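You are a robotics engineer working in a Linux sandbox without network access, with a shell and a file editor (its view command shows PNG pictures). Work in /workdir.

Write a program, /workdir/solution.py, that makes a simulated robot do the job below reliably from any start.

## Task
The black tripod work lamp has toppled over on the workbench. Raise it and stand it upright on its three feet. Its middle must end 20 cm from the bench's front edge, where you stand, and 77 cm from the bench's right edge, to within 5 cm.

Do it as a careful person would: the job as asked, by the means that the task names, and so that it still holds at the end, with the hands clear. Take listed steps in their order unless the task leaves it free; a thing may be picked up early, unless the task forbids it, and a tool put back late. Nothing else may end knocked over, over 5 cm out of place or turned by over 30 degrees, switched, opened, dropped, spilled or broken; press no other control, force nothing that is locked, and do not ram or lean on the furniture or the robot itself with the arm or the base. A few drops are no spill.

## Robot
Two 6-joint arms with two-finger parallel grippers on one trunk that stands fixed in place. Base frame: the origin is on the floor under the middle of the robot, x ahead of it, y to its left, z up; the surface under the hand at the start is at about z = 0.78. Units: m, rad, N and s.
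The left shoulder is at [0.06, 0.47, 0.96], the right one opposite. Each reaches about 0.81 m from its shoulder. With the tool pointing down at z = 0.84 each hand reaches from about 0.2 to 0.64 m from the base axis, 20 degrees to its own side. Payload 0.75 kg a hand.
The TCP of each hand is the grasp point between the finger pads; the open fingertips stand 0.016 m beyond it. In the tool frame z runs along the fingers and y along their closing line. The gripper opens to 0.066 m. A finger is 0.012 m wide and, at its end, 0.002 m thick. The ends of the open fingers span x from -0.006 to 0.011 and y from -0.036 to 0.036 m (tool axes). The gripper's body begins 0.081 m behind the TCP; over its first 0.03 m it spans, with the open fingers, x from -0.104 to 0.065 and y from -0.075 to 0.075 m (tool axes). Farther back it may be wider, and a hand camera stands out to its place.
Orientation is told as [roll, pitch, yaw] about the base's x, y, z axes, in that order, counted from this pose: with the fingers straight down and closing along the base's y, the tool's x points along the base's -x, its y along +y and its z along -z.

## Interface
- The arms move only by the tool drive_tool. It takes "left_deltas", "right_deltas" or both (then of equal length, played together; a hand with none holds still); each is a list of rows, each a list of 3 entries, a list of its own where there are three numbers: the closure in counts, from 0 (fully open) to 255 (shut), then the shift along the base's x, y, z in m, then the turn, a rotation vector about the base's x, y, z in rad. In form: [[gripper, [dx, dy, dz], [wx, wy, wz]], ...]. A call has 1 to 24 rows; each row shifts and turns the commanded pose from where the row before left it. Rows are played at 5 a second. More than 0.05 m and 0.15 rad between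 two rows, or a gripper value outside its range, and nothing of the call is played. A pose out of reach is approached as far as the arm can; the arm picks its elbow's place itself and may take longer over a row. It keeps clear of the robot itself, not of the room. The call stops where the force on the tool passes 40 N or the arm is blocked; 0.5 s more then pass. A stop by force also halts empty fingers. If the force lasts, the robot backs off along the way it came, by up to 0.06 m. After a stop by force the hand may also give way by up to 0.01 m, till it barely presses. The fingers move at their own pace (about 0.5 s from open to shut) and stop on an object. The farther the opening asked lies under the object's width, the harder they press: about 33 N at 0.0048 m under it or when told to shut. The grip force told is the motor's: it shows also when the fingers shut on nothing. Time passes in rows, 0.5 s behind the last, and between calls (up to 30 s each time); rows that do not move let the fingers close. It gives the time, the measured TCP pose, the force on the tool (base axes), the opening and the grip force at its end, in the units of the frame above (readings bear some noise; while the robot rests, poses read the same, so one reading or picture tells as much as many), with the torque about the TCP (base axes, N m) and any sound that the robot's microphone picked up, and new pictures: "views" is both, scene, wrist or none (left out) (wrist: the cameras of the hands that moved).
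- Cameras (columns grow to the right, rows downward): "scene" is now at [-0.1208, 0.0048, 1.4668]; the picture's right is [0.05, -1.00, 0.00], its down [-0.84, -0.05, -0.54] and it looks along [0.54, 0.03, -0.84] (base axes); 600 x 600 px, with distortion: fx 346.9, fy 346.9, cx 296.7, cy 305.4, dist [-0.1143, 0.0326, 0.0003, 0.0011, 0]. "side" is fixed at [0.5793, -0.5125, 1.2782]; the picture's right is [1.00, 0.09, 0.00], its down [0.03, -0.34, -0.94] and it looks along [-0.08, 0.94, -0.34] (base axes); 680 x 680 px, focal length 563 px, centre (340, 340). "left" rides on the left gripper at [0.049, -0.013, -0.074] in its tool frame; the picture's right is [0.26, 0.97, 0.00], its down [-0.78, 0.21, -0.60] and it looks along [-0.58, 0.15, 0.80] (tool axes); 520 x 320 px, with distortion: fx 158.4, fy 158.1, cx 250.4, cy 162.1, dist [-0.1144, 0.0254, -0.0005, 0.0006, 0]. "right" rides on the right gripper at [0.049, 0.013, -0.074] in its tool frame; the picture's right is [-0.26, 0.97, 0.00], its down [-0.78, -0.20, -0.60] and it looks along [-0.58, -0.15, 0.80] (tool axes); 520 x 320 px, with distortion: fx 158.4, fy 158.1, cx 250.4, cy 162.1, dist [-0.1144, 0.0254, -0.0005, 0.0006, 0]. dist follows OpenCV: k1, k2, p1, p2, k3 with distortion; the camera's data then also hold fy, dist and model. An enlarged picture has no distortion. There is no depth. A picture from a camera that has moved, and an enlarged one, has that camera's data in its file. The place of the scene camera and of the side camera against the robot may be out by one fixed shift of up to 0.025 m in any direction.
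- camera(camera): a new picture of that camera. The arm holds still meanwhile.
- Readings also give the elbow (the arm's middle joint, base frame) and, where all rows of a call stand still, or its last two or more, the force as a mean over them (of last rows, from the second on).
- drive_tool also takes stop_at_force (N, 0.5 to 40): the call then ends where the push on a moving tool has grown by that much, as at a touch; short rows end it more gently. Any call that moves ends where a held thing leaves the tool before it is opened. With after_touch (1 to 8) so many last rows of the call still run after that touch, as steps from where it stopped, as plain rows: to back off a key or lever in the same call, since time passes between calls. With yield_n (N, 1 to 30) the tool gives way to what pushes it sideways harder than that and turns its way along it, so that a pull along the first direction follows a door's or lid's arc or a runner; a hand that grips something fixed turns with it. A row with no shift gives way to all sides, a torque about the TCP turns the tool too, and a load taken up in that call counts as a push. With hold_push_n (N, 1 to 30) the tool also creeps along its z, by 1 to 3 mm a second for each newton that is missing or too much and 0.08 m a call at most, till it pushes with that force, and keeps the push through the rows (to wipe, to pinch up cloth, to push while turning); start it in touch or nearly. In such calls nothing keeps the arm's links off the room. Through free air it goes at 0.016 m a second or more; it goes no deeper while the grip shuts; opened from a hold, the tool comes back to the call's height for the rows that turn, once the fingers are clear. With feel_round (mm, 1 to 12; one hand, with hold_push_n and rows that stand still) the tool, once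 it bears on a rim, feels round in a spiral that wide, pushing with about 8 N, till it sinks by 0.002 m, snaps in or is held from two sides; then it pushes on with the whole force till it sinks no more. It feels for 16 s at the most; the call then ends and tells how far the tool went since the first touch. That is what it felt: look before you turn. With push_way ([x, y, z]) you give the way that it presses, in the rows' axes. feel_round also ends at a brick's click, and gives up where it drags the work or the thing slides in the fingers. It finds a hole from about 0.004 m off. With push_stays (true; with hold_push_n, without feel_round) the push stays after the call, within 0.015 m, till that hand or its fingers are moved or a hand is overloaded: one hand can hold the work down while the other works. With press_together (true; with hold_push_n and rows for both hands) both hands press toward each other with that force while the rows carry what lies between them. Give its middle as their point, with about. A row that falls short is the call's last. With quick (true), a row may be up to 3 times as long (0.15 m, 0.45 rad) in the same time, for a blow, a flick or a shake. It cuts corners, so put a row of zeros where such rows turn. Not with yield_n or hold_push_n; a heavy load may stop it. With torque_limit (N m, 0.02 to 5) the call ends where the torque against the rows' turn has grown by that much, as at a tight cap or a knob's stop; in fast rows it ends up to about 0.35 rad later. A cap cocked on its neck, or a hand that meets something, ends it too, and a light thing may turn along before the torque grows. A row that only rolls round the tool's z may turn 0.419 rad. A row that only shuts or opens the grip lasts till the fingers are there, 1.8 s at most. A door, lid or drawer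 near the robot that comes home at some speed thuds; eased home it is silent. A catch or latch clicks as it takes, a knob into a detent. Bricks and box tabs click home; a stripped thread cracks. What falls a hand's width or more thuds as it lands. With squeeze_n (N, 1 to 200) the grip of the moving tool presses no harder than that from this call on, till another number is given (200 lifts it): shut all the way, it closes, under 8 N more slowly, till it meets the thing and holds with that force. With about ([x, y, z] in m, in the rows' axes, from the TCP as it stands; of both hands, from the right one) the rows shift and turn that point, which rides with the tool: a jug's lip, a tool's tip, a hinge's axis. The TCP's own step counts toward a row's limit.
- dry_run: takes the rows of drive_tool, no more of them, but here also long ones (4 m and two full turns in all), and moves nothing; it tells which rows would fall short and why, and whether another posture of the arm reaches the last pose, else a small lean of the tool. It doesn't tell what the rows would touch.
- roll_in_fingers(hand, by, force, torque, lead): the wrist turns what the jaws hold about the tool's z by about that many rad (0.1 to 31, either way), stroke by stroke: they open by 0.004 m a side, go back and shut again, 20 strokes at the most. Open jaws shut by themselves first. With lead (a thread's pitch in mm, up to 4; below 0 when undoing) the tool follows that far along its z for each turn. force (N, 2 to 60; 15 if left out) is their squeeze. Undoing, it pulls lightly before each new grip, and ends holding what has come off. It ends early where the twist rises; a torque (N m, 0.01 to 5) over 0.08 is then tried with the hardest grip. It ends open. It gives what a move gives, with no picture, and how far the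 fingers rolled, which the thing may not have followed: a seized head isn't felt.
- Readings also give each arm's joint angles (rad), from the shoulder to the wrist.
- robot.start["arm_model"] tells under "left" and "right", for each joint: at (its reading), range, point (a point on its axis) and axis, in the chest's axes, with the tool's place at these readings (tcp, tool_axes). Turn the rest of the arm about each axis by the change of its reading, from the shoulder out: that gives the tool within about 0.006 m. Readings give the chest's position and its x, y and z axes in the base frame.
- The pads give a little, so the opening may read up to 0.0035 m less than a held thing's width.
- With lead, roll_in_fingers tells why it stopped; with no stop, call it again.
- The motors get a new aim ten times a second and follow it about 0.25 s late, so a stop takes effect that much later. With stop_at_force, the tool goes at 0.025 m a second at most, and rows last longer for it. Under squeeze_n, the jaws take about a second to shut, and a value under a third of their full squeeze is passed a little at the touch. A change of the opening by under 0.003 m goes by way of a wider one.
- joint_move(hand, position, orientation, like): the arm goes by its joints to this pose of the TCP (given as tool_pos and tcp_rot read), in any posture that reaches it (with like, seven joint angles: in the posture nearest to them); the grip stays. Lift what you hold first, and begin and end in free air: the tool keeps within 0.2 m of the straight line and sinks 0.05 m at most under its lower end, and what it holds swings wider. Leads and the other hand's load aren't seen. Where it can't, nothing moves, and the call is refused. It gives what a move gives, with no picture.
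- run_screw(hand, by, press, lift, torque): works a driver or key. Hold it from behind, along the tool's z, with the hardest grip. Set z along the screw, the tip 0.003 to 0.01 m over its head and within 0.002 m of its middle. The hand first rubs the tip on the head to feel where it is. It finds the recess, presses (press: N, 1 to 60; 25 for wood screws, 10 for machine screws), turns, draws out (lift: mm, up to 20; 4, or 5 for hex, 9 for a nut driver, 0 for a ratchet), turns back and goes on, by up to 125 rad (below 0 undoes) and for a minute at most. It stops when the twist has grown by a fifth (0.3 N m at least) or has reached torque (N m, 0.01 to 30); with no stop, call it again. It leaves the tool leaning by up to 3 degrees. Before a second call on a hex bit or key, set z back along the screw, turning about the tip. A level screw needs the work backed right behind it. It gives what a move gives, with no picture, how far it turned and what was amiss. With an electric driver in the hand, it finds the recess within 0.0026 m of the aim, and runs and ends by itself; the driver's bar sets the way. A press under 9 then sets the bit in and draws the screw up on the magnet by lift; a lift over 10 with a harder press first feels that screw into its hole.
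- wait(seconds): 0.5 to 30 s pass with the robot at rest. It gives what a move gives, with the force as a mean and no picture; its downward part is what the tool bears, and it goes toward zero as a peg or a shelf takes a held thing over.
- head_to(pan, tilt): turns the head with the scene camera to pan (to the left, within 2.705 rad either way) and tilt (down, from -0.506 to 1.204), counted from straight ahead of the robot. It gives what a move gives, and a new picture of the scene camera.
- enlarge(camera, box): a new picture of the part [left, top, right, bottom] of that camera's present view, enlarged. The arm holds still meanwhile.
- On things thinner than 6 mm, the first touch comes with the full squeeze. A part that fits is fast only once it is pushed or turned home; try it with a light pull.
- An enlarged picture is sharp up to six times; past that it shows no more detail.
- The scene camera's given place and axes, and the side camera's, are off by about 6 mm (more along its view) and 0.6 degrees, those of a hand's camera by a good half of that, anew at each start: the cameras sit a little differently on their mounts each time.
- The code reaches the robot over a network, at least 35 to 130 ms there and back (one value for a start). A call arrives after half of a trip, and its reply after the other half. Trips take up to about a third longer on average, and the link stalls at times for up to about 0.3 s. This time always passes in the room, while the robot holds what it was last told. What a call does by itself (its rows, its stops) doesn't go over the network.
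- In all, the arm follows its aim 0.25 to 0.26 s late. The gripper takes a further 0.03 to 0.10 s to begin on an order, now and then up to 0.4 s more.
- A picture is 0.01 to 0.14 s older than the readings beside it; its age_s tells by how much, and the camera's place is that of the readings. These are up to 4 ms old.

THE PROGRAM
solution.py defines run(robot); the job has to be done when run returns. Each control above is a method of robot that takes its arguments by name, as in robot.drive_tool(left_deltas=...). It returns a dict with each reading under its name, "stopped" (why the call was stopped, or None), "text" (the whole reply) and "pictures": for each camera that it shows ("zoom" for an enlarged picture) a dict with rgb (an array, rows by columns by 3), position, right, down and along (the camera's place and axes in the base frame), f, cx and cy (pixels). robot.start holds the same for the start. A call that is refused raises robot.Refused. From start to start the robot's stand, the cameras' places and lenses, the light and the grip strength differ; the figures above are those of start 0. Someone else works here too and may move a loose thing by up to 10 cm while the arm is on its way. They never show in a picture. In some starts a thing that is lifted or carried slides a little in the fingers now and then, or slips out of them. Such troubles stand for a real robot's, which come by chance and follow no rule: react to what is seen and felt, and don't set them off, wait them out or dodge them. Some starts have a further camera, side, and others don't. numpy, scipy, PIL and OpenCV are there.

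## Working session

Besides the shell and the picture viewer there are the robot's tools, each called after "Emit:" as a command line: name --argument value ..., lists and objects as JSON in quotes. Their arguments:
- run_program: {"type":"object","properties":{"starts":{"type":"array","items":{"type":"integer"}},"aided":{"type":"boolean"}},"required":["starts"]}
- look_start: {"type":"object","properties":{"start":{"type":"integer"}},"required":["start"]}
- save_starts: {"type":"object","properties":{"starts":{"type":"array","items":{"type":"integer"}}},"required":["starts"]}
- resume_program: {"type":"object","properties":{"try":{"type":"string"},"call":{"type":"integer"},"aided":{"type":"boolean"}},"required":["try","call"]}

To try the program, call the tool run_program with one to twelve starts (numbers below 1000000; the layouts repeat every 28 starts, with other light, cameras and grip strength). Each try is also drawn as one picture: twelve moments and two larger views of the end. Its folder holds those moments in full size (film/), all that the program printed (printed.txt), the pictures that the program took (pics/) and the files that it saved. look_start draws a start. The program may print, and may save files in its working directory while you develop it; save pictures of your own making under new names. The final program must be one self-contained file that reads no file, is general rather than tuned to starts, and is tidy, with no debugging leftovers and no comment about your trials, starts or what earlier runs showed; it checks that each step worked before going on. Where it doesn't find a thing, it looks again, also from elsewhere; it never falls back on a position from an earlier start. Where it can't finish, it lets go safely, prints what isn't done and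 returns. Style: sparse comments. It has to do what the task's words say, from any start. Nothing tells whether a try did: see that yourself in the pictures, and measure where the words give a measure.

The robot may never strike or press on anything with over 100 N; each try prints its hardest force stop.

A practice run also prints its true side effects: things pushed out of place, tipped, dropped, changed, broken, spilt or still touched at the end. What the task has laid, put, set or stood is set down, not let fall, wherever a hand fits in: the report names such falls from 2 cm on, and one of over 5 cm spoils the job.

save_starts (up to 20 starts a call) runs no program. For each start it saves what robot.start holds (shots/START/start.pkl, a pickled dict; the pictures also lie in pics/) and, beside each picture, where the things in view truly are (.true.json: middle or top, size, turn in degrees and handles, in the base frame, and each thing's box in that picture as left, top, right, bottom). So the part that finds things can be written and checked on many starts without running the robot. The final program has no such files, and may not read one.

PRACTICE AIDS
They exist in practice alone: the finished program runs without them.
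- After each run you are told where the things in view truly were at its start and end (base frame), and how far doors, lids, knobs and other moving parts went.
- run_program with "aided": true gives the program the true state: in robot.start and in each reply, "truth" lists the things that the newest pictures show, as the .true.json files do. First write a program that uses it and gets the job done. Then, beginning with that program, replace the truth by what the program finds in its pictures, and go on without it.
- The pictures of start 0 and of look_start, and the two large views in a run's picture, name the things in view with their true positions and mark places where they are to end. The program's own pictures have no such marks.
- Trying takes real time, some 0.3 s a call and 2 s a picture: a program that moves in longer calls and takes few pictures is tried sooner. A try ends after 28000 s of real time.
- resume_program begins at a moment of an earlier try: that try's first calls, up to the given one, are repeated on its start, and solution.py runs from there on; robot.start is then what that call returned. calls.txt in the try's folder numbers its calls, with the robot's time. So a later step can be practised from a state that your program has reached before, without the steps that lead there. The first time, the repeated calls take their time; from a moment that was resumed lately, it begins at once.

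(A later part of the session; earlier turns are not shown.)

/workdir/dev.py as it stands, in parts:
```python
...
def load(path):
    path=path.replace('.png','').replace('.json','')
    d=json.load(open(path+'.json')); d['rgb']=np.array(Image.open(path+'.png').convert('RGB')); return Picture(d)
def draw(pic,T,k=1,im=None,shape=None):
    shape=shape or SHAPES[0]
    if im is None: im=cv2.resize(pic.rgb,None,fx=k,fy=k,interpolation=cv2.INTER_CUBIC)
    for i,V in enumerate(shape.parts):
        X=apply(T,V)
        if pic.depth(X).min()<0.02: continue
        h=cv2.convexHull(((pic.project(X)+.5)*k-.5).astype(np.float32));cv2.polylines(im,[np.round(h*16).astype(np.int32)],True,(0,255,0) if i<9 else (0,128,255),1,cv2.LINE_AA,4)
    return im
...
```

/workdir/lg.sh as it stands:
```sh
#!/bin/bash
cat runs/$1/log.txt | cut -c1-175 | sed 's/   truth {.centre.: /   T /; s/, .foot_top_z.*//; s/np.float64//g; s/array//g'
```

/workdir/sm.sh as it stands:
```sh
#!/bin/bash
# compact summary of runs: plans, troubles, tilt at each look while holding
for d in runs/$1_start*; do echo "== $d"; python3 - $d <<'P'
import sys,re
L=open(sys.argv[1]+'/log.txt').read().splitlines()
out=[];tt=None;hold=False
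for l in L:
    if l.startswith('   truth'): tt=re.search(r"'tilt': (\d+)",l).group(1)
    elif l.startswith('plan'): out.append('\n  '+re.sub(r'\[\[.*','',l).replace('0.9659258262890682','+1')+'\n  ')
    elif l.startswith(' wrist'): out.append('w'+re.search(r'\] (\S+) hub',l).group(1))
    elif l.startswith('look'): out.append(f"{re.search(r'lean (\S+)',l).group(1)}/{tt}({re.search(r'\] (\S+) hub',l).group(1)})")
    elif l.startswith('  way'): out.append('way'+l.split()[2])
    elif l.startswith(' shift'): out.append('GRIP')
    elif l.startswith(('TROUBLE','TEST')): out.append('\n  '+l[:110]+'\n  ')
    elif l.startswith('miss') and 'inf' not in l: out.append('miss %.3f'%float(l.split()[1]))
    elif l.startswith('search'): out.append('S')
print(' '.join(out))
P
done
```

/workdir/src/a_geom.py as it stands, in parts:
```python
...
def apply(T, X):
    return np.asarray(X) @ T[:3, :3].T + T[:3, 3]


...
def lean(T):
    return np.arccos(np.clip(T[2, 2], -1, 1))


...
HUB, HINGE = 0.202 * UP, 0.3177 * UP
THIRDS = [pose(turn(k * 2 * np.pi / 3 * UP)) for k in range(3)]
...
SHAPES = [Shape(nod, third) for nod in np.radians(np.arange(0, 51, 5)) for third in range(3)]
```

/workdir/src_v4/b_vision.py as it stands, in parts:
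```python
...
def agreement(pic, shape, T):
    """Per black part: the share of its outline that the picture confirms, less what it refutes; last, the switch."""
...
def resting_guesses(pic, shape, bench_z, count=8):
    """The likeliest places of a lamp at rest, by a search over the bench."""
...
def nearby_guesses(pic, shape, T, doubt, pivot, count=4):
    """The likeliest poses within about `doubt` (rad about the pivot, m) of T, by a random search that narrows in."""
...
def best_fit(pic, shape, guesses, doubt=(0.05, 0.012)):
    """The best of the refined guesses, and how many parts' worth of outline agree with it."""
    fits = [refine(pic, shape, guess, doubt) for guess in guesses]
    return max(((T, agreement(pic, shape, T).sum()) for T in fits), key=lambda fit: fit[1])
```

Emit:
run_program --starts '[24,25,26,27,28,29]' --aided true

```text
start 24: the program ran to its end; ended at 185 s after 91 calls; force stops 0; side effects: none; picture: runs/021_start24/film.png
truly, at the start (base frame, m): tripod work lamp middle [0.575, 0.194, 0.856], turned 1.0 degrees; bench front edge top [0.38, 0.2, 0.78], turned -90.0 degrees; box of nitrile gloves middle [0.38, -0.28, 0.813], turned -90.0 degrees; brown cordless drill middle [0.636, -0.186, 0.916], turned 25.0 degrees; yellow direction slider middle [0.659, -0.176, 0.951], slid to 0.0 (shut -0.005, open 0.005); work lamp head middle [0.602, 0.396, 0.83], turned to -0.0 degrees (shut 0.0, open 50.0); drill trigger middle [0.673, -0.17, 0.934], slid to -0.0 (shut 0.0, open 0.008); drill clutch ring middle [0.702, -0.156, 0.978], turned to 60.0 degrees (shut 0.0, open 120.0); yellow lamp switch middle [0.612, 0.431, 0.825], turned to -12.0 degrees (shut -12.0, open 12.0)
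truly, at the end (base frame, m): tripod work lamp middle [0.451, 0.114, 0.943], turned -116.0 degrees; bench front edge top [0.38, 0.2, 0.78], turned -90.0 degrees; yellow lamp switch middle [0.427, 0.139, 1.182], turned to -12.0 degrees (shut -12.0, open 12.0); work lamp head middle [0.427, 0.139, 1.145], turned to 0.2 degrees (shut 0.0, open 50.0); box of nitrile gloves middle [0.38, -0.28, 0.813], turned -90.0 degrees
truly, parts that move: yellow direction slider slides from -5 (shut) to 5 (open) mm: 0 at the start, 0 to 0 on the way, 0 at the end; work lamp head turns from 0 (shut) to 50 (open) degrees: -0 at the start, -0 to 2.6 on the way, 0.2 at the end; drill trigger slides from 0 (shut) to 8 (open) mm: -0 at the start, -0 to -0 on the way, -0 at the end; drill clutch ring turns from 0 (shut) to 120 (open) degrees: 60 at the start, 60 to 60 on the way, 60 at the end; yellow lamp switch turns from -12 (shut) to 12 (open) degrees: -12 at the start, -12 to -12 on the way, -12 at the end; worn bristle barrel turns from 0 (shut) to 360 (open) degrees: -0 at the start, -0 to -0 on the way, -0 at the end; white height cam turns from 0 (shut) to 180 (open) degrees: 0 at the start, 0 to 0 on the way, 0 at the end; east vacuum wheel turns from 0 (shut) to 360 (open) degrees: 0 at the start, 0 to 0 on the way, 0 at the end
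Trying again: the lamp slipped out of the fingers.
Done: the lamp stands 0.1 cm from its place.

start 25: the program ran to its end; ended at 193 s after 92 calls; force stops 0; side effects: none; picture: runs/021_start25/film.png
truly, at the start (base frame, m): tripod work lamp middle [0.575, 0.194, 0.856], turned 1.0 degrees; bench front edge top [0.38, 0.2, 0.78], turned -90.0 degrees; box of nitrile gloves middle [0.38, -0.28, 0.813], turned -90.0 degrees; brown cordless drill middle [0.636, -0.186, 0.916], turned 25.0 degrees; work lamp head middle [0.601, 0.396, 0.83], turned to -0.0 degrees (shut 0.0, open 50.0); yellow direction slider middle [0.659, -0.176, 0.951], slid to 0.0 (shut -0.005, open 0.005); drill trigger middle [0.673, -0.169, 0.934], slid to -0.0 (shut 0.0, open 0.008); drill clutch ring middle [0.702, -0.156, 0.978], turned to 60.0 degrees (shut 0.0, open 120.0)
truly, at the end (base frame, m): tripod work lamp middle [0.45, 0.104, 0.943], turned -109.0 degrees; bench front edge top [0.38, 0.2, 0.78], turned -90.0 degrees; yellow lamp switch middle [0.423, 0.126, 1.182], turned to -12.0 degrees (shut -12.0, open 12.0); work lamp head middle [0.423, 0.126, 1.145], turned to 0.2 degrees (shut 0.0, open 50.0); box of nitrile gloves middle [0.38, -0.28, 0.813], turned -90.0 degrees
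truly, parts that move: work lamp head turns from 0 (shut) to 50 (open) degrees: -0 at the start, -0 to 6.8 on the way, 0.2 at the end; yellow direction slider slides from -5 (shut) to 5 (open) mm: 0 at the start, 0 to 0 on the way, 0 at the end; drill trigger slides from 0 (shut) to 8 (open) mm: -0 at the start, -0 to -0 on the way, -0 at the end; drill clutch ring turns from 0 (shut) to 120 (open) degrees: 60 at the start, 60 to 60 on the way, 60 at the end; worn bristle barrel turns from 0 (shut) to 360 (open) degrees: -0 at the start, -0 to -0 on the way, -0 at the end; white height cam turns from 0 (shut) to 180 (open) degrees: 0 at the start, 0 to 0 on the way, 0 at the end; east vacuum wheel turns from 0 (shut) to 360 (open) degrees: 0 at the start, 0 to 0 on the way, 0 at the end; drill chuck turns from 0 (shut) to 360 (open) degrees: 0 at the start, 0 to 0 on the way, 0 at the end
Trying again: the lamp slipped out of the fingers.
Done: the lamp stands 0.9 cm from its place.

start 26: the program ran to its end; ended at 108 s after 56 calls; force stops 0; side effects: none; picture: runs/021_start26/film.png
truly, at the start (base frame, m): tripod work lamp middle [0.575, 0.194, 0.856], turned 1.0 degrees; bench front edge top [0.38, 0.2, 0.78], turned -90.0 degrees; box of nitrile gloves middle [0.38, -0.28, 0.813], turned -90.0 degrees; brown cordless drill middle [0.636, -0.186, 0.916], turned 25.0 degrees; work lamp head middle [0.601, 0.396, 0.83], turned to -0.0 degrees (shut 0.0, open 50.0); yellow direction slider middle [0.659, -0.176, 0.951], slid to 0.0 (shut -0.005, open 0.005); drill trigger middle [0.673, -0.169, 0.934], slid to -0.0 (shut 0.0, open 0.008); yellow lamp switch middle [0.612, 0.432, 0.825], turned to -12.0 degrees (shut -12.0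, open 12.0); drill clutch ring middle [0.702, -0.156, 0.978], turned to 60.0 degrees (shut 0.0, open 120.0)
truly, at the end (base frame, m): tripod work lamp middle [0.448, 0.102, 0.943], turned -116.0 degrees; bench front edge top [0.38, 0.2, 0.78], turned -90.0 degrees; yellow lamp switch middle [0.425, 0.13, 1.182], turned to -12.0 degrees (shut -12.0, open 12.0); work lamp head middle [0.425, 0.129, 1.145], turned to 2.0 degrees (shut 0.0, open 50.0); box of nitrile gloves middle [0.38, -0.28, 0.813], turned -90.0 degrees
truly, parts that move: work lamp head turns from 0 (shut) to 50 (open) degrees: -0 at the start, -0 to 2 on the way, 2 at the end; yellow direction slider slides from -5 (shut) to 5 (open) mm: 0 at the start, 0 to 0 on the way, 0 at the end; drill trigger slides from 0 (shut) to 8 (open) mm: -0 at the start, -0 to -0 on the way, -0 at the end; yellow lamp switch turns from -12 (shut) to 12 (open) degrees: -12 at the start, -12 to -12 on the way, -12 at the end; drill clutch ring turns from 0 (shut) to 120 (open) degrees: 60 at the start, 60 to 60 on the way, 60 at the end; worn bristle barrel turns from 0 (shut) to 360 (open) degrees: -0 at the start, -0 to -0 on the way, -0 at the end; white height cam turns from 0 (shut) to 180 (open) degrees: 0 at the start, 0 to 0 on the way, 0 at the end; drill chuck turns from 0 (shut) to 360 (open) degrees: 0 at the start, 0 to 0 on the way, 0 at the end
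Done: the lamp stands 0.3 cm from its place.

start 27: the program ran to its end; ended at 180 s after 88 calls; force stops 0; side effects: none; picture: runs/021_start27/film.png
truly, at the start (base frame, m): tripod work lamp middle [0.575, 0.194, 0.856], turned 1.0 degrees; bench front edge top [0.38, 0.2, 0.78], turned -90.0 degrees; box of nitrile gloves middle [0.38, -0.28, 0.813], turned -90.0 degrees; brown cordless drill middle [0.636, -0.186, 0.916], turned 25.0 degrees; yellow direction slider middle [0.659, -0.176, 0.951], slid to 0.0 (shut -0.005, open 0.005); drill trigger middle [0.673, -0.169, 0.934], slid to -0.0 (shut 0.0, open 0.008); drill clutch ring middle [0.702, -0.156, 0.978], turned to 60.0 degrees (shut 0.0, open 120.0)
truly, at the end (base frame, m): tripod work lamp middle [0.452, 0.119, 0.943], turned -106.0 degrees; bench front edge top [0.38, 0.2, 0.78], turned -90.0 degrees; yellow lamp switch middle [0.423, 0.139, 1.182], turned to -12.0 degrees (shut -12.0, open 12.0); work lamp head middle [0.424, 0.139, 1.145], turned to 0.2 degrees (shut 0.0, open 50.0); box of nitrile gloves middle [0.38, -0.28, 0.813], turned -90.0 degrees
truly, parts that move: yellow direction slider slides from -5 (shut) to 5 (open) mm: 0 at the start, 0 to 0 on the way, 0 at the end; drill trigger slides from 0 (shut) to 8 (open) mm: -0 at the start, -0 to -0 on the way, -0 at the end; drill clutch ring turns from 0 (shut) to 120 (open) degrees: 60 at the start, 60 to 60 on the way, 60 at the end; work lamp head turns from 0 (shut) to 50 (open) degrees: -0 at the start, -0 to 0.2 on the way, 0.2 at the end; yellow lamp switch turns from -12 (shut) to 12 (open) degrees: -12 at the start, -12 to -11.9 on the way, -12 at the end; worn bristle barrel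 turns from 0 (shut) to 360 (open) degrees: -0 at the start, -0 to -0 on the way, -0 at the end; white height cam turns from 0 (shut) to 180 (open) degrees: 0 at the start, 0 to 0 on the way, 0 at the end; drill chuck turns from 0 (shut) to 360 (open) degrees: 0 at the start, 0 to 0 on the way, 0 at the end
Trying again: the lamp slipped out of the fingers.
Done: the lamp stands 0.3 cm from its place.

start 28: the program ran to its end; ended at 122 s after 56 calls; force stops 0; side effects: none; picture: runs/021_start28/film.png
truly, at the start (base frame, m): tripod work lamp middle [0.575, 0.244, 0.856], turned 1.0 degrees; bench front edge top [0.38, 0.25, 0.78], turned -90.0 degrees; box of nitrile gloves middle [0.38, -0.23, 0.813], turned -90.0 degrees; brown cordless drill middle [0.636, -0.136, 0.916], turned 25.0 degrees; yellow direction slider middle [0.659, -0.126, 0.951], slid to 0.0 (shut -0.005, open 0.005); drill trigger middle [0.673, -0.12, 0.934], slid to -0.0 (shut 0.0, open 0.008); drill clutch ring middle [0.702, -0.106, 0.978], turned to 60.0 degrees (shut 0.0, open 120.0); brown-band battery middle [0.655, -0.128, 0.811], turned 25.0 degrees
truly, at the end (base frame, m): tripod work lamp middle [0.458, 0.159, 0.943], turned -104.0 degrees; bench front edge top [0.38, 0.25, 0.78], turned -90.0 degrees; yellow lamp switch middle [0.428, 0.19, 1.182], turned to -12.0 degrees (shut -12.0, open 12.0); work lamp head middle [0.429, 0.185, 1.145], turned to 8.2 degrees (shut 0.0, open 50.0)
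truly, parts that move: yellow direction slider slides from -5 (shut) to 5 (open) mm: 0 at the start, 0 to 0 on the way, 0 at the end; drill trigger slides from 0 (shut) to 8 (open) mm: -0 at the start, -0 to -0 on the way, -0 at the end; drill clutch ring turns from 0 (shut) to 120 (open) degrees: 60 at the start, 60 to 60 on the way, 60 at the end; work lamp head turns from 0 (shut) to 50 (open) degrees: -0 at the start, -0 to 8.2 on the way, 8.2 at the end; yellow lamp switch turns from -12 (shut) to 12 (open) degrees: -12 at the start, -12 to -12 on the way, -12 at the end; worn bristle barrel turns from 0 (shut) to 360 (open) degrees: -0 at the start, -0 to -0 on the way, -0 at the end; white height cam turns from 0 (shut) to 180 (open) degrees: 0 at the start, 0 to 0 on the way, 0 at the end; east vacuum wheel turns from 0 (shut) to 360 (open) degrees: 0 at the start, 0 to 0 on the way, 0 at the end
Done: the lamp stands 0.4 cm from its place.

start 29: the program ran to its end; ended at 120 s after 53 calls; force stops 0; side effects: tripod work lamp was let fall 5 cm into its place; picture: runs/021_start29/film.png
truly, at the start (base frame, m): tripod work lamp middle [0.525, 0.194, 0.856], turned 1.0 degrees; bench front edge top [0.33, 0.2, 0.78], turned -90.0 degrees; work lamp head middle [0.552, 0.396, 0.83], turned to -0.0 degrees (shut 0.0, open 50.0); box of nitrile gloves middle [0.33, -0.28, 0.813], turned -90.0 degrees; brown cordless drill middle [0.586, -0.186, 0.916], turned 25.0 degrees; new belt middle [0.525, 0.6, 0.786]; drill clutch ring middle [0.652, -0.156, 0.978], turned to 60.0 degrees (shut 0.0, open 120.0); worn bristle barrel middle [0.736, 0.341, 0.82], turned to -0.0 degrees (shut 0.0, open 360.0); drill chuck middle [0.681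, -0.142, 0.978], turned to 0.0 degrees (shut 0.0, open 360.0); black sole plate middle [0.812, 0.35, 0.861], turned -90.0 degrees; brown-band battery middle [0.605, -0.178, 0.811], turned 25.0 degrees
truly, at the end (base frame, m): tripod work lamp middle [0.401, 0.117, 0.943], turned -105.0 degrees; bench front edge top [0.33, 0.2, 0.78], turned -90.0 degrees; yellow lamp switch middle [0.372, 0.145, 1.182], turned to -12.0 degrees (shut -12.0, open 12.0); work lamp head middle [0.373, 0.141, 1.145], turned to 5.6 degrees (shut 0.0, open 50.0); box of nitrile gloves middle [0.33, -0.28, 0.813], turned -90.0 degrees; new belt middle [0.525, 0.6, 0.786]
truly, parts that move: work lamp head turns from 0 (shut) to 50 (open) degrees: -0 at the start, -0 to 8.7 on the way, 5.6 at the end; drill clutch ring turns from 0 (shut) to 120 (open) degrees: 60 at the start, 60 to 60 on the way, 60 at the end; worn bristle barrel turns from 0 (shut) to 360 (open) degrees: -0 at the start, -0 to -0 on the way, -0 at the end; drill chuck turns from 0 (shut) to 360 (open) degrees: 0 at the start, 0 to 0 on the way, 0 at the end; white height cam turns from 0 (shut) to 180 (open) degrees: 0 at the start, 0 to 0 on the way, 0 at the end; east vacuum wheel turns from 0 (shut) to 360 (open) degrees: 0 at the start, 0 to 0 on the way, 0 at the end; drill trigger slides from 0 (shut) to 8 (open) mm: -0 at the start, -0 to -0 on the way, -0 at the end; yellow lamp switch turns from -12 (shut) to 12 (open) degrees: -12 at the start, -12 to -12 on the way, -12 at the end
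Done: the lamp stands 0.4 cm from its place.
```

```bash
cd /workdir && ./sm.sh 021; for n in 28 29; do echo == $n; ./lg.sh 021_start$n | sed -n '/TEST DROP/,$p' | head -24 | cut -c1-170; done
```

```text
== runs/021_start24
S 97.6/98(7.3) 
  plan ('left', 57) [0.452 0.132] 0.0 [ 0.35 -0.49 -0.8 ] +1 [ 0.89  0.37 -0.26] 
   way0.114 97.6/98(7.2) w3.6 w2.8 w1.9 w1.5 w0.1 97.6/98(6.3) w0.3 97.6/98(6.3) 97.6/98(5.9) GRIP 98.1/98(6.1) 97.9/98(5.8) 80.0/80(6.1) 70.7/71(5.5) 60.0/60(5.8) 
  TEST DROP 4
   
  TROUBLE the lamp slipped out of the fingers
   73.4/98(-1.1) S 97.6/98(6.7) way0.099 S 97.6/98(7.3) 
  plan ('left', 146) [0.452 0.132] 0.0 [ 0.91 -0.08 -0.4 ] +1 [ 0.87 -0.42  0.26] 
   way0.084 97.6/98(7.0) w2.4 w3.1 w2.5 w2.0 w0.0 97.6/98(6.4) 97.6/98(6.2) GRIP 97.7/98(6.4) 97.6/98(5.5) 61.0/61(6.4) 29.2/29(4.8) 0.6/1(5.5) 0.9/1(5.4) 0.2/0(5.3) 1.2/1(4.8) 0.2/0(6.5) way0.066 S 0.2/0(7.4) miss 0.001
== runs/021_start25
S 97.9/98(7.3) 
  plan ('left', 146) [0.447 0.12 ] 0.0 [ 0.91 -0.07 -0.41] +1 [ 0.88 -0.4   0.26] 
   way0.085 97.9/98(6.7) w2.8 w2.7 w2.4 w1.8 w0.6 97.9/98(6.5) 97.9/98(6.3) GRIP 97.7/98(6.6) 97.4/97(5.9) 80.1/80(6.2) 62.0/62(6.5) 43.9/44(5.5) 
  TEST DROP 6
   
  TROUBLE the lamp slipped out of the fingers
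   40.0/98(-0.5) S 97.9/98(3.9) way0.115 S 97.9/98(6.5) 
  plan ('left', 57) [0.447 0.12 ] 0.0 [ 0.33 -0.51 -0.8 ] +1 [ 0.9   0.35 -0.26] 
   way0.114 98.0/98(6.3) w3.3 w2.7 w2.5 w1.3 w0.9 97.9/98(5.6) 98.0/98(4.9) GRIP 98.0/98(5.4) 97.9/98(4.8) 60.8/61(4.8) 29.6/29(4.7) 1.8/2(3.5) 2.5/3(3.7) 0.8/1(3.7) 0.1/0(4.6) 0.2/0(5.9) way0.069 S 0.1/0(7.8) miss 0.009
== runs/021_start26
S 98.3/98(7.0) 
  plan ('left', 146) [0.466 0.096] 0.0 [ 0.92 -0.09 -0.39] +1 [ 0.87 -0.43  0.26] 
   way0.082 98.3/98(6.4) w3.2 w2.6 w2.5 w2.0 w0.8 98.3/98(6.2) 98.3/98(6.1) GRIP 98.3/98(6.3) 98.2/98(5.8) 71.5/71(6.2) 45.8/45(5.4) 28.3/28(4.2) 
  TEST DROP 8
   24.0/24(5.5) 4.4/3(5.4) 0.7/2(5.4) 0.2/1(5.5) 1.5/0(5.0) 1.2/0(5.4) way0.067 S 1.1/0(6.8) miss 0.003
== runs/021_start27
S 97.1/98(7.4) 
  plan ('left', 58) [0.431 0.138] 0.0 [ 0.25 -0.46 -0.85] +1 [ 0.83  0.5  -0.26] 
   way0.114 97.1/98(7.3) w4.3 w3.4 w2.6 w2.5 w1.3 97.1/98(6.1) GRIP 97.6/98(6.2) 97.4/98(5.8) 78.7/79(5.9) 60.5/61(5.9) 42.5/43(5.4) 
  TEST DROP 9
   
  TROUBLE the lamp slipped out of the fingers
   33.8/98(-1.5) S 97.1/98(6.2) way0.108 S 97.1/98(6.3) 
  plan ('left', 58) [0.431 0.138] 0.0 [ 0.16 -0.49 -0.86] +1 [ 0.83  0.5  -0.26] 
   way0.114 97.1/98(6.1) w3.5 w3.2 w2.7 w2.2 w0.8 97.1/98(6.0) 97.2/98(5.5) GRIP 97.9/98(5.4) 97.7/98(5.5) 61.1/62(5.3) 27.5/28(5.4) 0.7/0(3.3) 2.1/2(3.6) 0.8/1(3.6) 0.9/0(3.4) 0.7/0(4.5) way0.097 S 0.7/0(7.4) miss 0.003
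== runs/021_start28
S 98.2/98(7.2) 
  plan ('left', 58) [0.423 0.176] 0.0 [ 0.23 -0.47 -0.85] +1 [ 0.83  0.49 -0.26] 
   way0.114 98.2/98(7.1) w4.2 w3.1 w2.7 w2.5 w1.7 98.2/98(6.1) GRIP 98.8/98(6.0) 98.8/98(5.7) 62.6/62(5.8) 37.2/37(4.8) 10.5/11(4.2) 
  TEST DROP 10
   8.1/8(3.2) 1.4/4(3.1) 1.2/3(2.9) 0.3/2(2.8) 1.9/0(3.1) 1.9/0(3.1) S 2.1/0(3.3) way0.098 S 1.8/0(3.6) miss 0.004
== runs/021_start29
S 97.6/98(7.4) 
  plan ('left', 58) [0.395 0.133] 0.0 [ 0.24 -0.47 -0.85] +1 [ 0.83  0.49 -0.26] 
   way0.114 97.6/98(7.2) w3.8 w3.6 w2.8 w2.3 w1.0 97.6/98(6.6) 97.6/98(6.0) GRIP 97.7/98(6.3) 97.6/98(5.8) 74.4/75(6.0) 49.3/49(5.9) 25.9/26(6.4) 
  TEST DROP 12
   20.6/20(3.7) 3.8/2(3.2) 1.2/1(3.4) 1.3/0(3.4) 0.8/0(2.9) S 0.8/0(2.8) way0.091 S 0.9/0(4.4) miss 0.004
== 28
TEST DROP 10
  t 58.6 l [0.42  0.198 1.053] err [-1. -0.  2.] [ 1. -1. -0.] lead [2. 2. 6.] [-0. -2. -1.] F [-5.  7. -3.] w 0.066 q [ 1.   0.4  1.5 -1.2  1.6 -1.1] 
  t 60.4 l [0.421 0.198 1.054] err [1. 0. 1.] [ 0.  0. -0.] lead [1. 2. 6.] [-1. -2. -0.] F [-4.  6.  1.] w 0.0134 q [ 1.   0.4  1.5 -1.2  1.6 -1.1] 
   T [0.459, 0.165, 0.955], 'yaw': -93.0, 'tilt': 8
look [1.  0.  0.9 0.1 0.  0.2 0.  0.2 0.  0.8] 3.2 hub [0.399 0.193 1.006] d [-18.  -9. -41.] [ 1. -2.  2.] lean 8.1 head 0.0 0 [3.6 0.5 1. ] low 0.003
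  t 63.7 l [0.426 0.182 1.054] err [  0.  -2. -14.] [1. 1. 1.] lead [ 1.  4. 20.] [-2. -3. -1.] F [  7. -18.  -4.] w 0.0132 q [ 1.1  0.4  1.5 -1.3  1.5 -1.2] 
   T [0.462, 0.159, 0.952], 'yaw': -99.0, 'tilt': 4
look [1.  0.  1.  0.  0.  0.  0.  0.2 0.1 0.8] 3.1 hub [0.404 0.186 1.005] d [-0. -1. -0.] [-1.  0.  1.] lean 1.4 head 0.0 0 [4.1 1.2 1.7] low 0.017
  t 66.2 l [0.427 0.181 1.059] err [ 2. -1. -9.] [0. 1. 0.] lead [-1.  5. 29.] [-2. -4. -1.] F [ 11. -21.  -9.] w 0.0132 q [ 1.1  0.4  1.6 -1.3  1.5 -1.2] 
   T [0.462, 0.158, 0.956], 'yaw': -104.0, 'tilt': 3
look [ 1.   0.   1.  -0.   0.   0.2  0.   0.   0.   0.8] 2.9 hub [0.406 0.187 1.01 ] d [ 0. -1. -1.] [-0. -0.  1.] lean 1.2 head 0.0 0 [4.3 1.9 2.3] low 0.022
  t 68.9 l [0.425 0.183 1.059] err [0. 0. 0.] [ 0.  0. -0.] lead [-1.  5. 29.] [-2. -4. -1.] F [ 11. -20.  -9.] w 0.0132 q [ 1.1  0.4  1.6 -1.4  1.5 -1.2] 
   T [0.462, 0.16, 0.957], 'yaw': -104.0, 'tilt': 2
look [1.  0.  1.  0.  0.  0.  0.  0.  0.  0.8] 2.8 hub [0.405 0.189 1.01 ] d [0. 0. 0.] [-0.  0.  0.] lean 0.3 head 0.0 0 [4.5 2.4 2.8] low 0.025
  t 75.5 l [0.423 0.185 1.054] err [-2.  3. 11.] [-1. -1. -0.] lead [ 0.  2. 18.] [-1. -3. -1.] F [  6. -12.  -5.] w 0.0132 q [ 1.1  0.4  1.6 -1.4  1.4 -1.2] 
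  t 76.4 l [0.423 0.187 1.05 ] err [-1.  2.  3.] [-0. -0.  0.] lead [ 1.  1. 15.] [-1. -3. -1.] F [ 6. -9. -4.] w 0.0132 q [ 1.1  0.4  1.7 -1.4  1.4 -1.2] 
  t 77.5 l [0.422 0.187 1.047] err [-1.  0.  4.] [-1. -0. -0.] lead [ 2.  1. 11.] [-0. -3. -1.] F [ 2. -6. -1.] w 0.0132 q [ 1.1  0.4  1.7 -1.4  1.4 -1.1] 
  t 78.4 l [0.422 0.188 1.045] err [-0.  1.  5.] [-0. -0. -0.] lead [ 2. -0.  6.] [-0. -2. -1.] F [ 0. -3.  2.] w 0.0132 q [ 1.1  0.4  1.7 -1.4  1.4 -1.1] 
  t 79.3 l [0.421 0.186 1.045] err [-1. -2.  6.] [ 0. -1. -1.] lead [ 3.  1. -1.] [-0. -2. -0.] F [ 0. -6.  6.] w 0.0132 q [ 1.1  0.4  1.7 -1.4  1.4 -1.1] 
  t 80.3 l [0.42  0.184 1.043] err [-1. -2.  6.] [ 0. -0. -0.] lead [ 4.  3. -6.] [-0. -1. -0.] F [-5. -3. 11.] w 0.0132 q [ 1.1  0.4  1.7 -1.4  1.4 -1.1] 
  t 81.0 l [0.419 0.183 1.043] err [-1. -1. -0.] [0. 1. 0.] lead [1. 1. 0.] [-0. -1. -0.] F [-4. 13.  1.] w 0.0131 q [ 1.1  0.4  1.7 -1.4  1.4 -1.1] 
   T [0.458, 0.159, 0.943], 'yaw': -104.0, 'tilt': 0
look [1.  0.2 1.  0.  0.  0.  0.1 0.  0.  0.8] 3.1 hub [0.401 0.189 0.993] d [1. 0. 0.] [0. 1. 1.] lean 1.9 head 0.0 0 [4.6 2.9 3.2] low 0.003
  t 83.7 l [0.419 0.183 1.043] err [ 0.  0. -0.] [-0.  1.  0.] lead [-0. -0.  0.] [ 0. -1. -0.] F [-5. 12.  1.] w 0.0131 q [ 1.1  0.4  1.7 -1.4  1.4 -1.1] 
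== 29
TEST DROP 12
  t 61.1 l [0.42  0.18  1.081] err [ 1. -0.  2.] [ 0. -1. -0.] lead [-0.  2.  3.] [ 0. -2. -0.] F [-1. -0. -0.] w 0.0656 q [ 1.1  0.3  1.4 -0.9  1.5 -1.2] 
  t 62.9 l [0.421 0.181 1.082] err [2. 1. 2.] [ 1. -0. -0.] lead [-2.  1.  1.] [-1. -1.  0.] F [ 3. -3.  2.] w 0.0151 q [ 1.1  0.3  1.4 -0.9  1.5 -1.2] 
   T [0.419, 0.117, 0.966], 'yaw': -99.0, 'tilt': 20
look [1.  0.6 0.4 0.1 0.  0.8 0.  0.  0.1 0.8] 3.7 hub [0.404 0.157 1.018] d [-12. -14. -59.] [ 4. -1.  2.] lean 20.6 head 0.0 0 [3.9 0.8 0.9] low -0.003
  t 66.7 l [0.38  0.15  1.097] err [-2.  2. -5.] [-1.  2.  0.] lead [ 0. -1.  6.] [ 0. -3. -0.] F [ 2. -1. -2.] w 0.0177 q [ 1.2  0.4  1.4 -1.2  1.7 -1.2] 
   T [0.406, 0.119, 0.963], 'yaw': -105.0, 'tilt': 2
look [1.  0.  1.  0.  0.  0.3 0.  0.  0.1 0.8] 3.2 hub [0.379 0.149 1.021] d [ 6.  2. -6.] [ 0. -5. -0.] lean 3.8 head 0.0 0 [4.2 1.6 1.5] low 0.017
  t 69.3 l [0.381 0.146 1.096] err [-2. -0. -2.] [ 1. -1. -1.] lead [ 2. -1.  8.] [-1. -2. -0.] F [-6. 17. -9.] w 0.0177 q [ 1.2  0.4  1.4 -1.2  1.7 -1.3] 
   T [0.402, 0.117, 0.96], 'yaw': -105.0, 'tilt': 1
look [1.  0.  1.  0.1 0.  0.4 0.  0.  0.1 0.8] 3.4 hub [0.376 0.146 1.02 ] d [ 0. -1.  0.] [-0. -1. -0.] lean 1.2 head 0.0 0 [4.4 2.2 2.2] low 0.02
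  t 71.9 l [0.382 0.145 1.088] err [ 1. -1.  3.] [-0. -0.  0.] lead [1. 0. 5.] [-0. -2. -0.] F [ 0. -2. -1.] w 0.0177 q [ 1.2  0.4  1.4 -1.2  1.7 -1.3] 
  t 72.9 l [0.382 0.146 1.081] err [-0.  1.  0.] [-0.  0.  0.] lead [ 2. -0.  5.] [-0. -2. -0.] F [-0. -2. -1.] w 0.0177 q [ 1.2  0.4  1.4 -1.2  1.7 -1.2] 
  t 73.8 l [0.382 0.146 1.08 ] err [-0.  0.  6.] [ 0. -1. -0.] lead [ 2. -1. -1.] [-0. -1. -0.] F [-2. -5.  7.] w 0.0177 q [ 1.2  0.4  1.4 -1.2  1.7 -1.2] 
  t 74.8 l [0.382 0.146 1.08 ] err [ 0. -0.  7.] [-0. -1.  0.] lead [ 2. -1. -8.] [-0. -1. -0.] F [-4. -3. 12.] w 0.0177 q [ 1.2  0.4  1.4 -1.2  1.7 -1.2] 
  t 75.6 l [0.381 0.147 1.079] err [-1.  1. -0.] [0. 1. 0.] lead [ 1. -1.  0.] [-0. -1. -0.] F [-6. 14. -2.] w 0.0176 q [ 1.2  0.4  1.4 -1.2  1.7 -1.2] 
   T [0.401, 0.117, 0.943], 'yaw': -105.0, 'tilt': 0
look [1.  0.  1.  0.1 0.  0.5 0.  0.  0.  0.8] 3.4 hub [0.376 0.147 1.002] d [-1. -1. -1.] [-1.  0. -0.] lean 1.3 head 0.0 0 [4.6 2.7 2.7] low 0.003
  t 78.1 l [0.38  0.148 1.079] err [-1.  1. -1.] [0. 0. 0.] lead [ 1. -1.  1.] [-0. -0. -0.] F [-4.  8. -1.] w 0.0176 q [ 1.2  0.4  1.4 -1.2  1.7 -1.2] 
  t 79.8 l [0.38  0.148 1.077] err [-1.  0. -2.] [ 0.  1. -0.] lead [ 1. -1.  2.] [-0. -1. -0.] F [-3.  8. -2.] w 0.066 q [ 1.2  0.4  1.4 -1.1  1.7 -1.3] 
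  t 82.4 l [0.289 0.09  1.08 ] err [2. 1. 2.] [ 0. -0. -0.] lead [-0. -2.  0.] [-1. -1.  0.] F [-1. 17. -2.] w 0.066 q [ 1.4  0.5  1.2 -1.1  1.9 -1.2] 
   T [0.401, 0.117, 0.943], 'yaw': -105.0, 'tilt': 0
look [0.2 0.5 0.9 0.  0.5 0.  0.  0.  0.  0.8] 2.9 hub [0.382 0.15  0.996] d [ 6.  3. -7.] [-0.  1. -0.] lean 0.8 head 0.0 0 [4.7 3.2 3.1] low -0.003
search 2.0 [0.381 0.145 0.997] 1.0
```

```bash
cd /workdir && cat dev.py; cat t22.py; ls runs/021_start28/pics | grep -E "zoom.png|scene.png" | tail -8;  ls runs/021_start29/pics | grep -E "zoom.png|scene.png" | tail -8; ./lg.sh 021_start28 | tail -7 | cut -c1-200; ./lg.sh 021_start29 | tail -7| cut -c1-200
```

```text
import glob,json,pickle,time,os
from PIL import Image
exec(''.join(open(f).read() for f in sorted(glob.glob('/workdir/src/*.py'))))
np.set_printoptions(precision=3,suppress=True,linewidth=200)
def load(path):
    path=path.replace('.png','').replace('.json','')
    d=json.load(open(path+'.json')); d['rgb']=np.array(Image.open(path+'.png').convert('RGB')); return Picture(d)
def draw(pic,T,k=1,im=None,shape=None):
    shape=shape or SHAPES[0]
    if im is None: im=cv2.resize(pic.rgb,None,fx=k,fy=k,interpolation=cv2.INTER_CUBIC)
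    for i,V in enumerate(shape.parts):
        X=apply(T,V)
        if pic.depth(X).min()<0.02: continue
        h=cv2.convexHull(((pic.project(X)+.5)*k-.5).astype(np.float32));cv2.polylines(im,[np.round(h*16).astype(np.int32)],True,(0,255,0) if i<9 else (0,128,255),1,cv2.LINE_AA,4)
    return im
BOXC=0.035*radial(np.radians(140.5))+0.1625*UP
def true_pose(centre):
    z=unit([0.296,0.945,-0.139]);x=np.array([-0.68,0.31,0.663]);x=unit(x-z*(x@z));R=np.c_[x,np.cross(z,x),z]
    return pose(R,np.array(centre)-R@BOXC)
def dots(pic,T,k=2,shape=None):
    shape=shape or SHAPES[0]
    im=cv2.resize(pic.rgb,None,fx=k,fy=k,interpolation=cv2.INTER_CUBIC)
    point, uv, normal, part = outline(pic, shape, T)
    scale = pic.scale(apply(T, point))
    slack = np.maximum(0.0012 * scale, 0.9)
    off=edge_offsets(pic, uv, normal, 2 * slack)
    confirmed = np.abs(off) < slack
    refuted = pic.sample(uv - np.outer([0.003, 0.006, 0.009], scale)[..., None] * normal).min(0) > 0.55
    for p,c,r,o in zip(uv,confirmed,refuted,off):
        cv2.circle(im,tuple(np.round((p+.5)*k-.5).astype(int)),2,(255,0,0) if r else (0,255,0) if c else (255,255,0) if np.isfinite(o) else (0,128,255),-1)
    return im
from dev import *
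import sys
rng=np.random.default_rng(1)
for d,f,z in (('016_start16','037',0.7995),('016_start16','040',0.7995),('016_start16','045',0.7995),('016_start16','063',0.7995),('016_start15','039',0.786),('016_start14','038',0.80),('016_start13','036',0.78),('016_start13','040',0.78))[int(sys.argv[1])::2]:
    fs=sorted(glob.glob(f'runs/{d}/pics/*_zoom.json'))
    f=min(fs,key=lambda x:abs(int(os.path.basename(x)[:3])-int(f)))
    pic=load(f);sh=SHAPES[0]
    last=load(fs[-1]);T,s=best_fit(last,sh,resting_guesses(last,sh,z,4))
    g=shifted(T,[0,0,0.03])
    T,s=best_fit(pic,sh,[g,*nearby_guesses(pic,sh,g,(0.1,0.02),apply(g,HUB),12)],(0.1,0.02))
    out=[]
    for k in range(20):
        g=shifted(turned_about(T,rng.normal(size=3)*0.04,apply(T,HUB)),rng.normal(size=3)*0.006)
        U,s2=best_fit(pic,sh,[g,*nearby_guesses(pic,sh,g,(0.06,0.01),apply(g,HUB))],(0.06,0.01))
        out.append(np.degrees(difference(U,T,HUB)[1]))
    print(f[5:],round(s,1),agreement(pic,sh,T).round(1),np.degrees(lean(T)).round(1),np.sort(out).round(1)[[10,15,16,17,18,19]])
044_zoom.png
046_zoom.png
056_zoom.png
061_zoom.png
062_scene.png
063_zoom.png
068_scene.png
069_zoom.png
042_zoom.png
045_zoom.png
052_zoom.png
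057_zoom.png
058_scene.png
059_zoom.png
066_scene.png
067_zoom.png
  way 30 0.098 0.3
  t 112.5 l [0.2   0.284 1.134] err [-112. -225.  -30.] [ 13. -10. -70.] lead [0. 4. 6.] [-1. -1.  1.] F [ 1. -1. -8.] w 0.066 q [ 1.1 -0.4  1.7 -0.3  1.7 -0.2] 
  t 116.6 l [0.31  0.503 1.164] err [-2. -6.  0.] [-0.  1.  1.] lead [2. 3. 1.] [ 1.  0. -0.] F [-12.  -2. -12.] w 0.066 q [-0.1 -0.2  1.5 -0.   1.9 -0.1] 
search 5.5 [0.411 0.186 0.986] 1.0
   T [0.458, 0.159, 0.943], 'yaw': -104.0, 'tilt': 0
look [ 1.   1.   0.1 -0.   0.1  0.7  0.   0.  -0.   0.8] 3.6 hub [0.407 0.192 0.986] d [-3.  6.  0.] [-2. -0. -0.] lean 1.8 head 0.0 0 [4.7 3.3 3.5] low -0.003
miss 0.003828887099137883
  t 106.3 l [0.136 0.116 1.168] err [-200. -391.   -9.] [  39.  -53. -160.] lead [4. 5. 9.] [-3. -1.  1.] F [-1. -2. -6.] w 0.066 q [ 1.6 -0.3  1.8 -0.6  1.1 -1.3] 
  t 111.8 l [0.382 0.375 1.36 ] err [  47. -132.  183.] [ 44. -53. -63.] lead [-1.  2. -7.] [0. 0. 1.] F [-2.  1. -2.] w 0.066 q [ 0.7 -0.4  1.4 -0.7  1.3 -0.7] 
  t 116.5 l [0.336 0.505 1.185] err [ 0. -2.  8.] [ 1. -0.  1.] lead [-0.  0. -8.] [-0.  1.  0.] F [ 1. -1.  4.] w 0.066 q [-0.1 -0.2  1.5 -0.   1.9 -0.1] 
search 5.1 [0.38  0.149 0.997] 1.0
   T [0.401, 0.117, 0.943], 'yaw': -105.0, 'tilt': 0
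look [1.  1.  0.2 0.  0.6 0.8 0.  0.  0.  0.8] 4.4 hub [0.38  0.149 0.997] d [ 0. -0. -0.] [0. 0. 0.] lean 0.9 head 0.0 0 [4.7 3.2 3.1] low -0.002
miss 0.004122622771305307
```

```bash
cd /workdir && cat > t23.py <<'E'
from dev import *
for d,f,z in (('021_start28','069',0.789),('021_start29','067',0.799),('021_start28','044',0.789),('021_start28','061',0.789),('021_start29','057',0.799),('021_start26',None,0.78),('021_start27',None,0.78)):
    fs=sorted(glob.glob(f'runs/{d}/pics/*_zoom.json'))
    last=load(fs[-1]);sh=SHAPES[0];T,s=best_fit(last,sh,resting_guesses(last,sh,z,4))
    T=max((T@t for t in THIRDS),key=lambda U:agreement(last,sh,U).sum())
    for p in ([fs[-1],fs[-3],fs[-4],fs[-5]] if f is None else [f'runs/{d}/pics/{f}_zoom']):
        pic=load(p)
        U,s=best_fit(pic,sh,[T,*nearby_guesses(pic,sh,T,(0.06,0.02),apply(T,HUB),8)],(0.06,0.02))
        t=time.time();out=[]
        for s in SHAPES[:12:3]:
            V,sc=best_fit(pic,s,[U],(0.06,0.01));out.append((round(np.degrees(s.nod)),round(float(sc),1),round(float(np.degrees(lean(V))),1)))
        print(p[5:],out,round((time.time()-t)/4,2))
E
python3 t23.py
```

```text
021_start28/pics/069_zoom [(0, 3.6, 1.8), (5, 2.5, 2.5), (10, 2.2, 3.2), (15, 6.8, 0.5)] 0.12
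021_start29/pics/067_zoom [(0, 4.4, 0.9), (5, 3.7, 1.2), (10, 3.7, 1.9), (15, 2.5, 3.0)] 0.11
021_start28/pics/044_zoom [(0, 3.0, 1.2), (5, 3.0, 0.4), (10, 3.0, 1.9), (15, 2.8, 3.2)] 0.09
021_start28/pics/061_zoom [(0, 3.1, 1.9), (5, 2.7, 2.5), (10, 2.1, 3.3), (15, 1.9, 4.2)] 0.09
021_start29/pics/057_zoom [(0, 2.9, 0.8), (5, 2.9, 1.3), (10, 2.4, 2.0), (15, 2.0, 2.9)] 0.08
021_start26/pics/068_zoom.json [(0, 6.8, 1.1), (5, 6.5, 0.6), (10, 4.4, 1.2), (15, 6.7, 0.8)] 0.06
021_start26/pics/058_zoom.json [(0, 5.0, 1.5), (5, 5.1, 1.0), (10, 3.3, 1.3), (15, 4.9, 1.2)] 0.07
021_start26/pics/048_zoom.json [(0, 5.5, 0.2), (5, 5.9, 1.1), (10, 3.5, 2.1), (15, 3.1, 1.7)] 0.07
021_start26/pics/045_zoom.json [(0, 5.4, 0.7), (5, 5.7, 1.1), (10, 3.5, 2.0), (15, 2.4, 2.3)] 0.07
021_start27/pics/106_zoom.json [(0, 7.4, 0.7), (5, 5.3, 1.7), (10, 4.2, 2.7), (15, 6.3, 0.7)] 0.07
021_start27/pics/097_zoom.json [(0, 3.4, 0.9), (5, 3.1, 1.7), (10, 3.1, 3.0), (15, 2.3, 1.6)] 0.09
021_start27/pics/084_zoom.json [(0, 3.6, 0.8), (5, 3.1, 2.0), (10, 2.9, 3.6), (15, 2.5, 1.3)] 0.11
021_start27/pics/082_zoom.json [(0, 3.6, 2.1), (5, 3.1, 3.3), (10, 2.5, 2.0), (15, 2.5, 2.1)] 0.08
```

```bash
cd /workdir && cat > t23.py <<'E'
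from dev import *
ims=[]
for d,f,z in (('021_start28','069',0.789),('021_start29','067',0.799)):
    pic=load(f'runs/{d}/pics/{f}_zoom');sh=SHAPES[0];T,s=best_fit(pic,sh,resting_guesses(pic,sh,z,4))
    for third in range(3):
        out=[]
        for s in SHAPES[third:15:3]:
            V,sc=best_fit(pic,s,[T],(0.06,0.01));out.append((round(np.degrees(s.nod)),round(float(sc),1),round(float(np.degrees(lean(V))),1),agreement(pic,s,V)[-3:].round(1).tolist()))
        print(d,third,(T@THIRDS[third])[:3,1].round(2),out)
    ims.append(draw(pic,T,1))
Image.fromarray(np.hstack(ims)).save('v/m.png')
E
python3 t23.py
```

```text
021_start28 0 [ 0.81  0.58 -0.01] [(0, 3.7, 1.8, [0.0, 0.1, 0.8]), (5, 6.5, 0.6, [0.0, 0.1, 0.0]), (10, 6.6, 0.6, [0.0, 0.1, 0.0]), (15, 6.8, 0.6, [0.0, 0.1, 0.0]), (20, 6.8, 0.6, [0.0, 0.1, 0.0])]
021_start28 1 [-0.91  0.41  0.01] [(0, 3.7, 1.8, [0.0, 0.0, 0.8]), (5, 6.7, 0.6, [0.0, 0.1, 0.0]), (10, 6.6, 0.6, [0.1, 0.0, 0.0]), (15, 6.6, 0.6, [0.1, 0.0, 0.0]), (20, 6.8, 0.6, [0.0, 0.1, 0.0])]
021_start28 2 [ 0.1  -0.99  0.  ] [(0, 3.7, 1.8, [0.0, -0.0, 0.8]), (5, 6.4, 0.8, [0.0, -0.0, 0.8]), (10, 6.9, 0.6, [0.2, 0.1, 0.8]), (15, 4.1, 1.4, [0.1, -0.0, 0.8]), (20, 6.6, 0.6, [0.0, 0.1, 0.0])]
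021_start29 0 [ 0.09 -1.    0.01] [(0, 4.4, 0.9, [0.0, 0.0, 0.8]), (5, 7.2, 0.3, [0.1, 0.1, 0.8]), (10, 5.3, 1.2, [0.0, 0.0, 0.8]), (15, 6.5, 0.2, [0.1, 0.1, 0.0]), (20, 6.4, 0.2, [0.1, 0.0, 0.0])]
021_start29 1 [ 0.82  0.57 -0.  ] [(0, 4.5, 0.9, [0.0, 0.1, 0.8]), (5, 3.7, 1.2, [0.0, 0.1, 0.8]), (10, 3.5, 1.8, [0.0, 0.1, 0.8]), (15, 2.5, 2.3, [0.0, 0.1, 0.8]), (20, 2.4, 4.2, [0.0, 0.0, 0.8])]
021_start29 2 [-0.91  0.42 -0.01] [(0, 4.5, 0.9, [0.0, 0.0, 0.8]), (5, 3.3, 1.6, [0.0, -0.1, 0.8]), (10, 2.4, 2.4, [0.1, 0.1, 0.8]), (15, 2.4, 3.2, [0.1, 0.1, 0.8]), (20, 6.2, 0.2, [0.0, -0.1, 0.0])]
```

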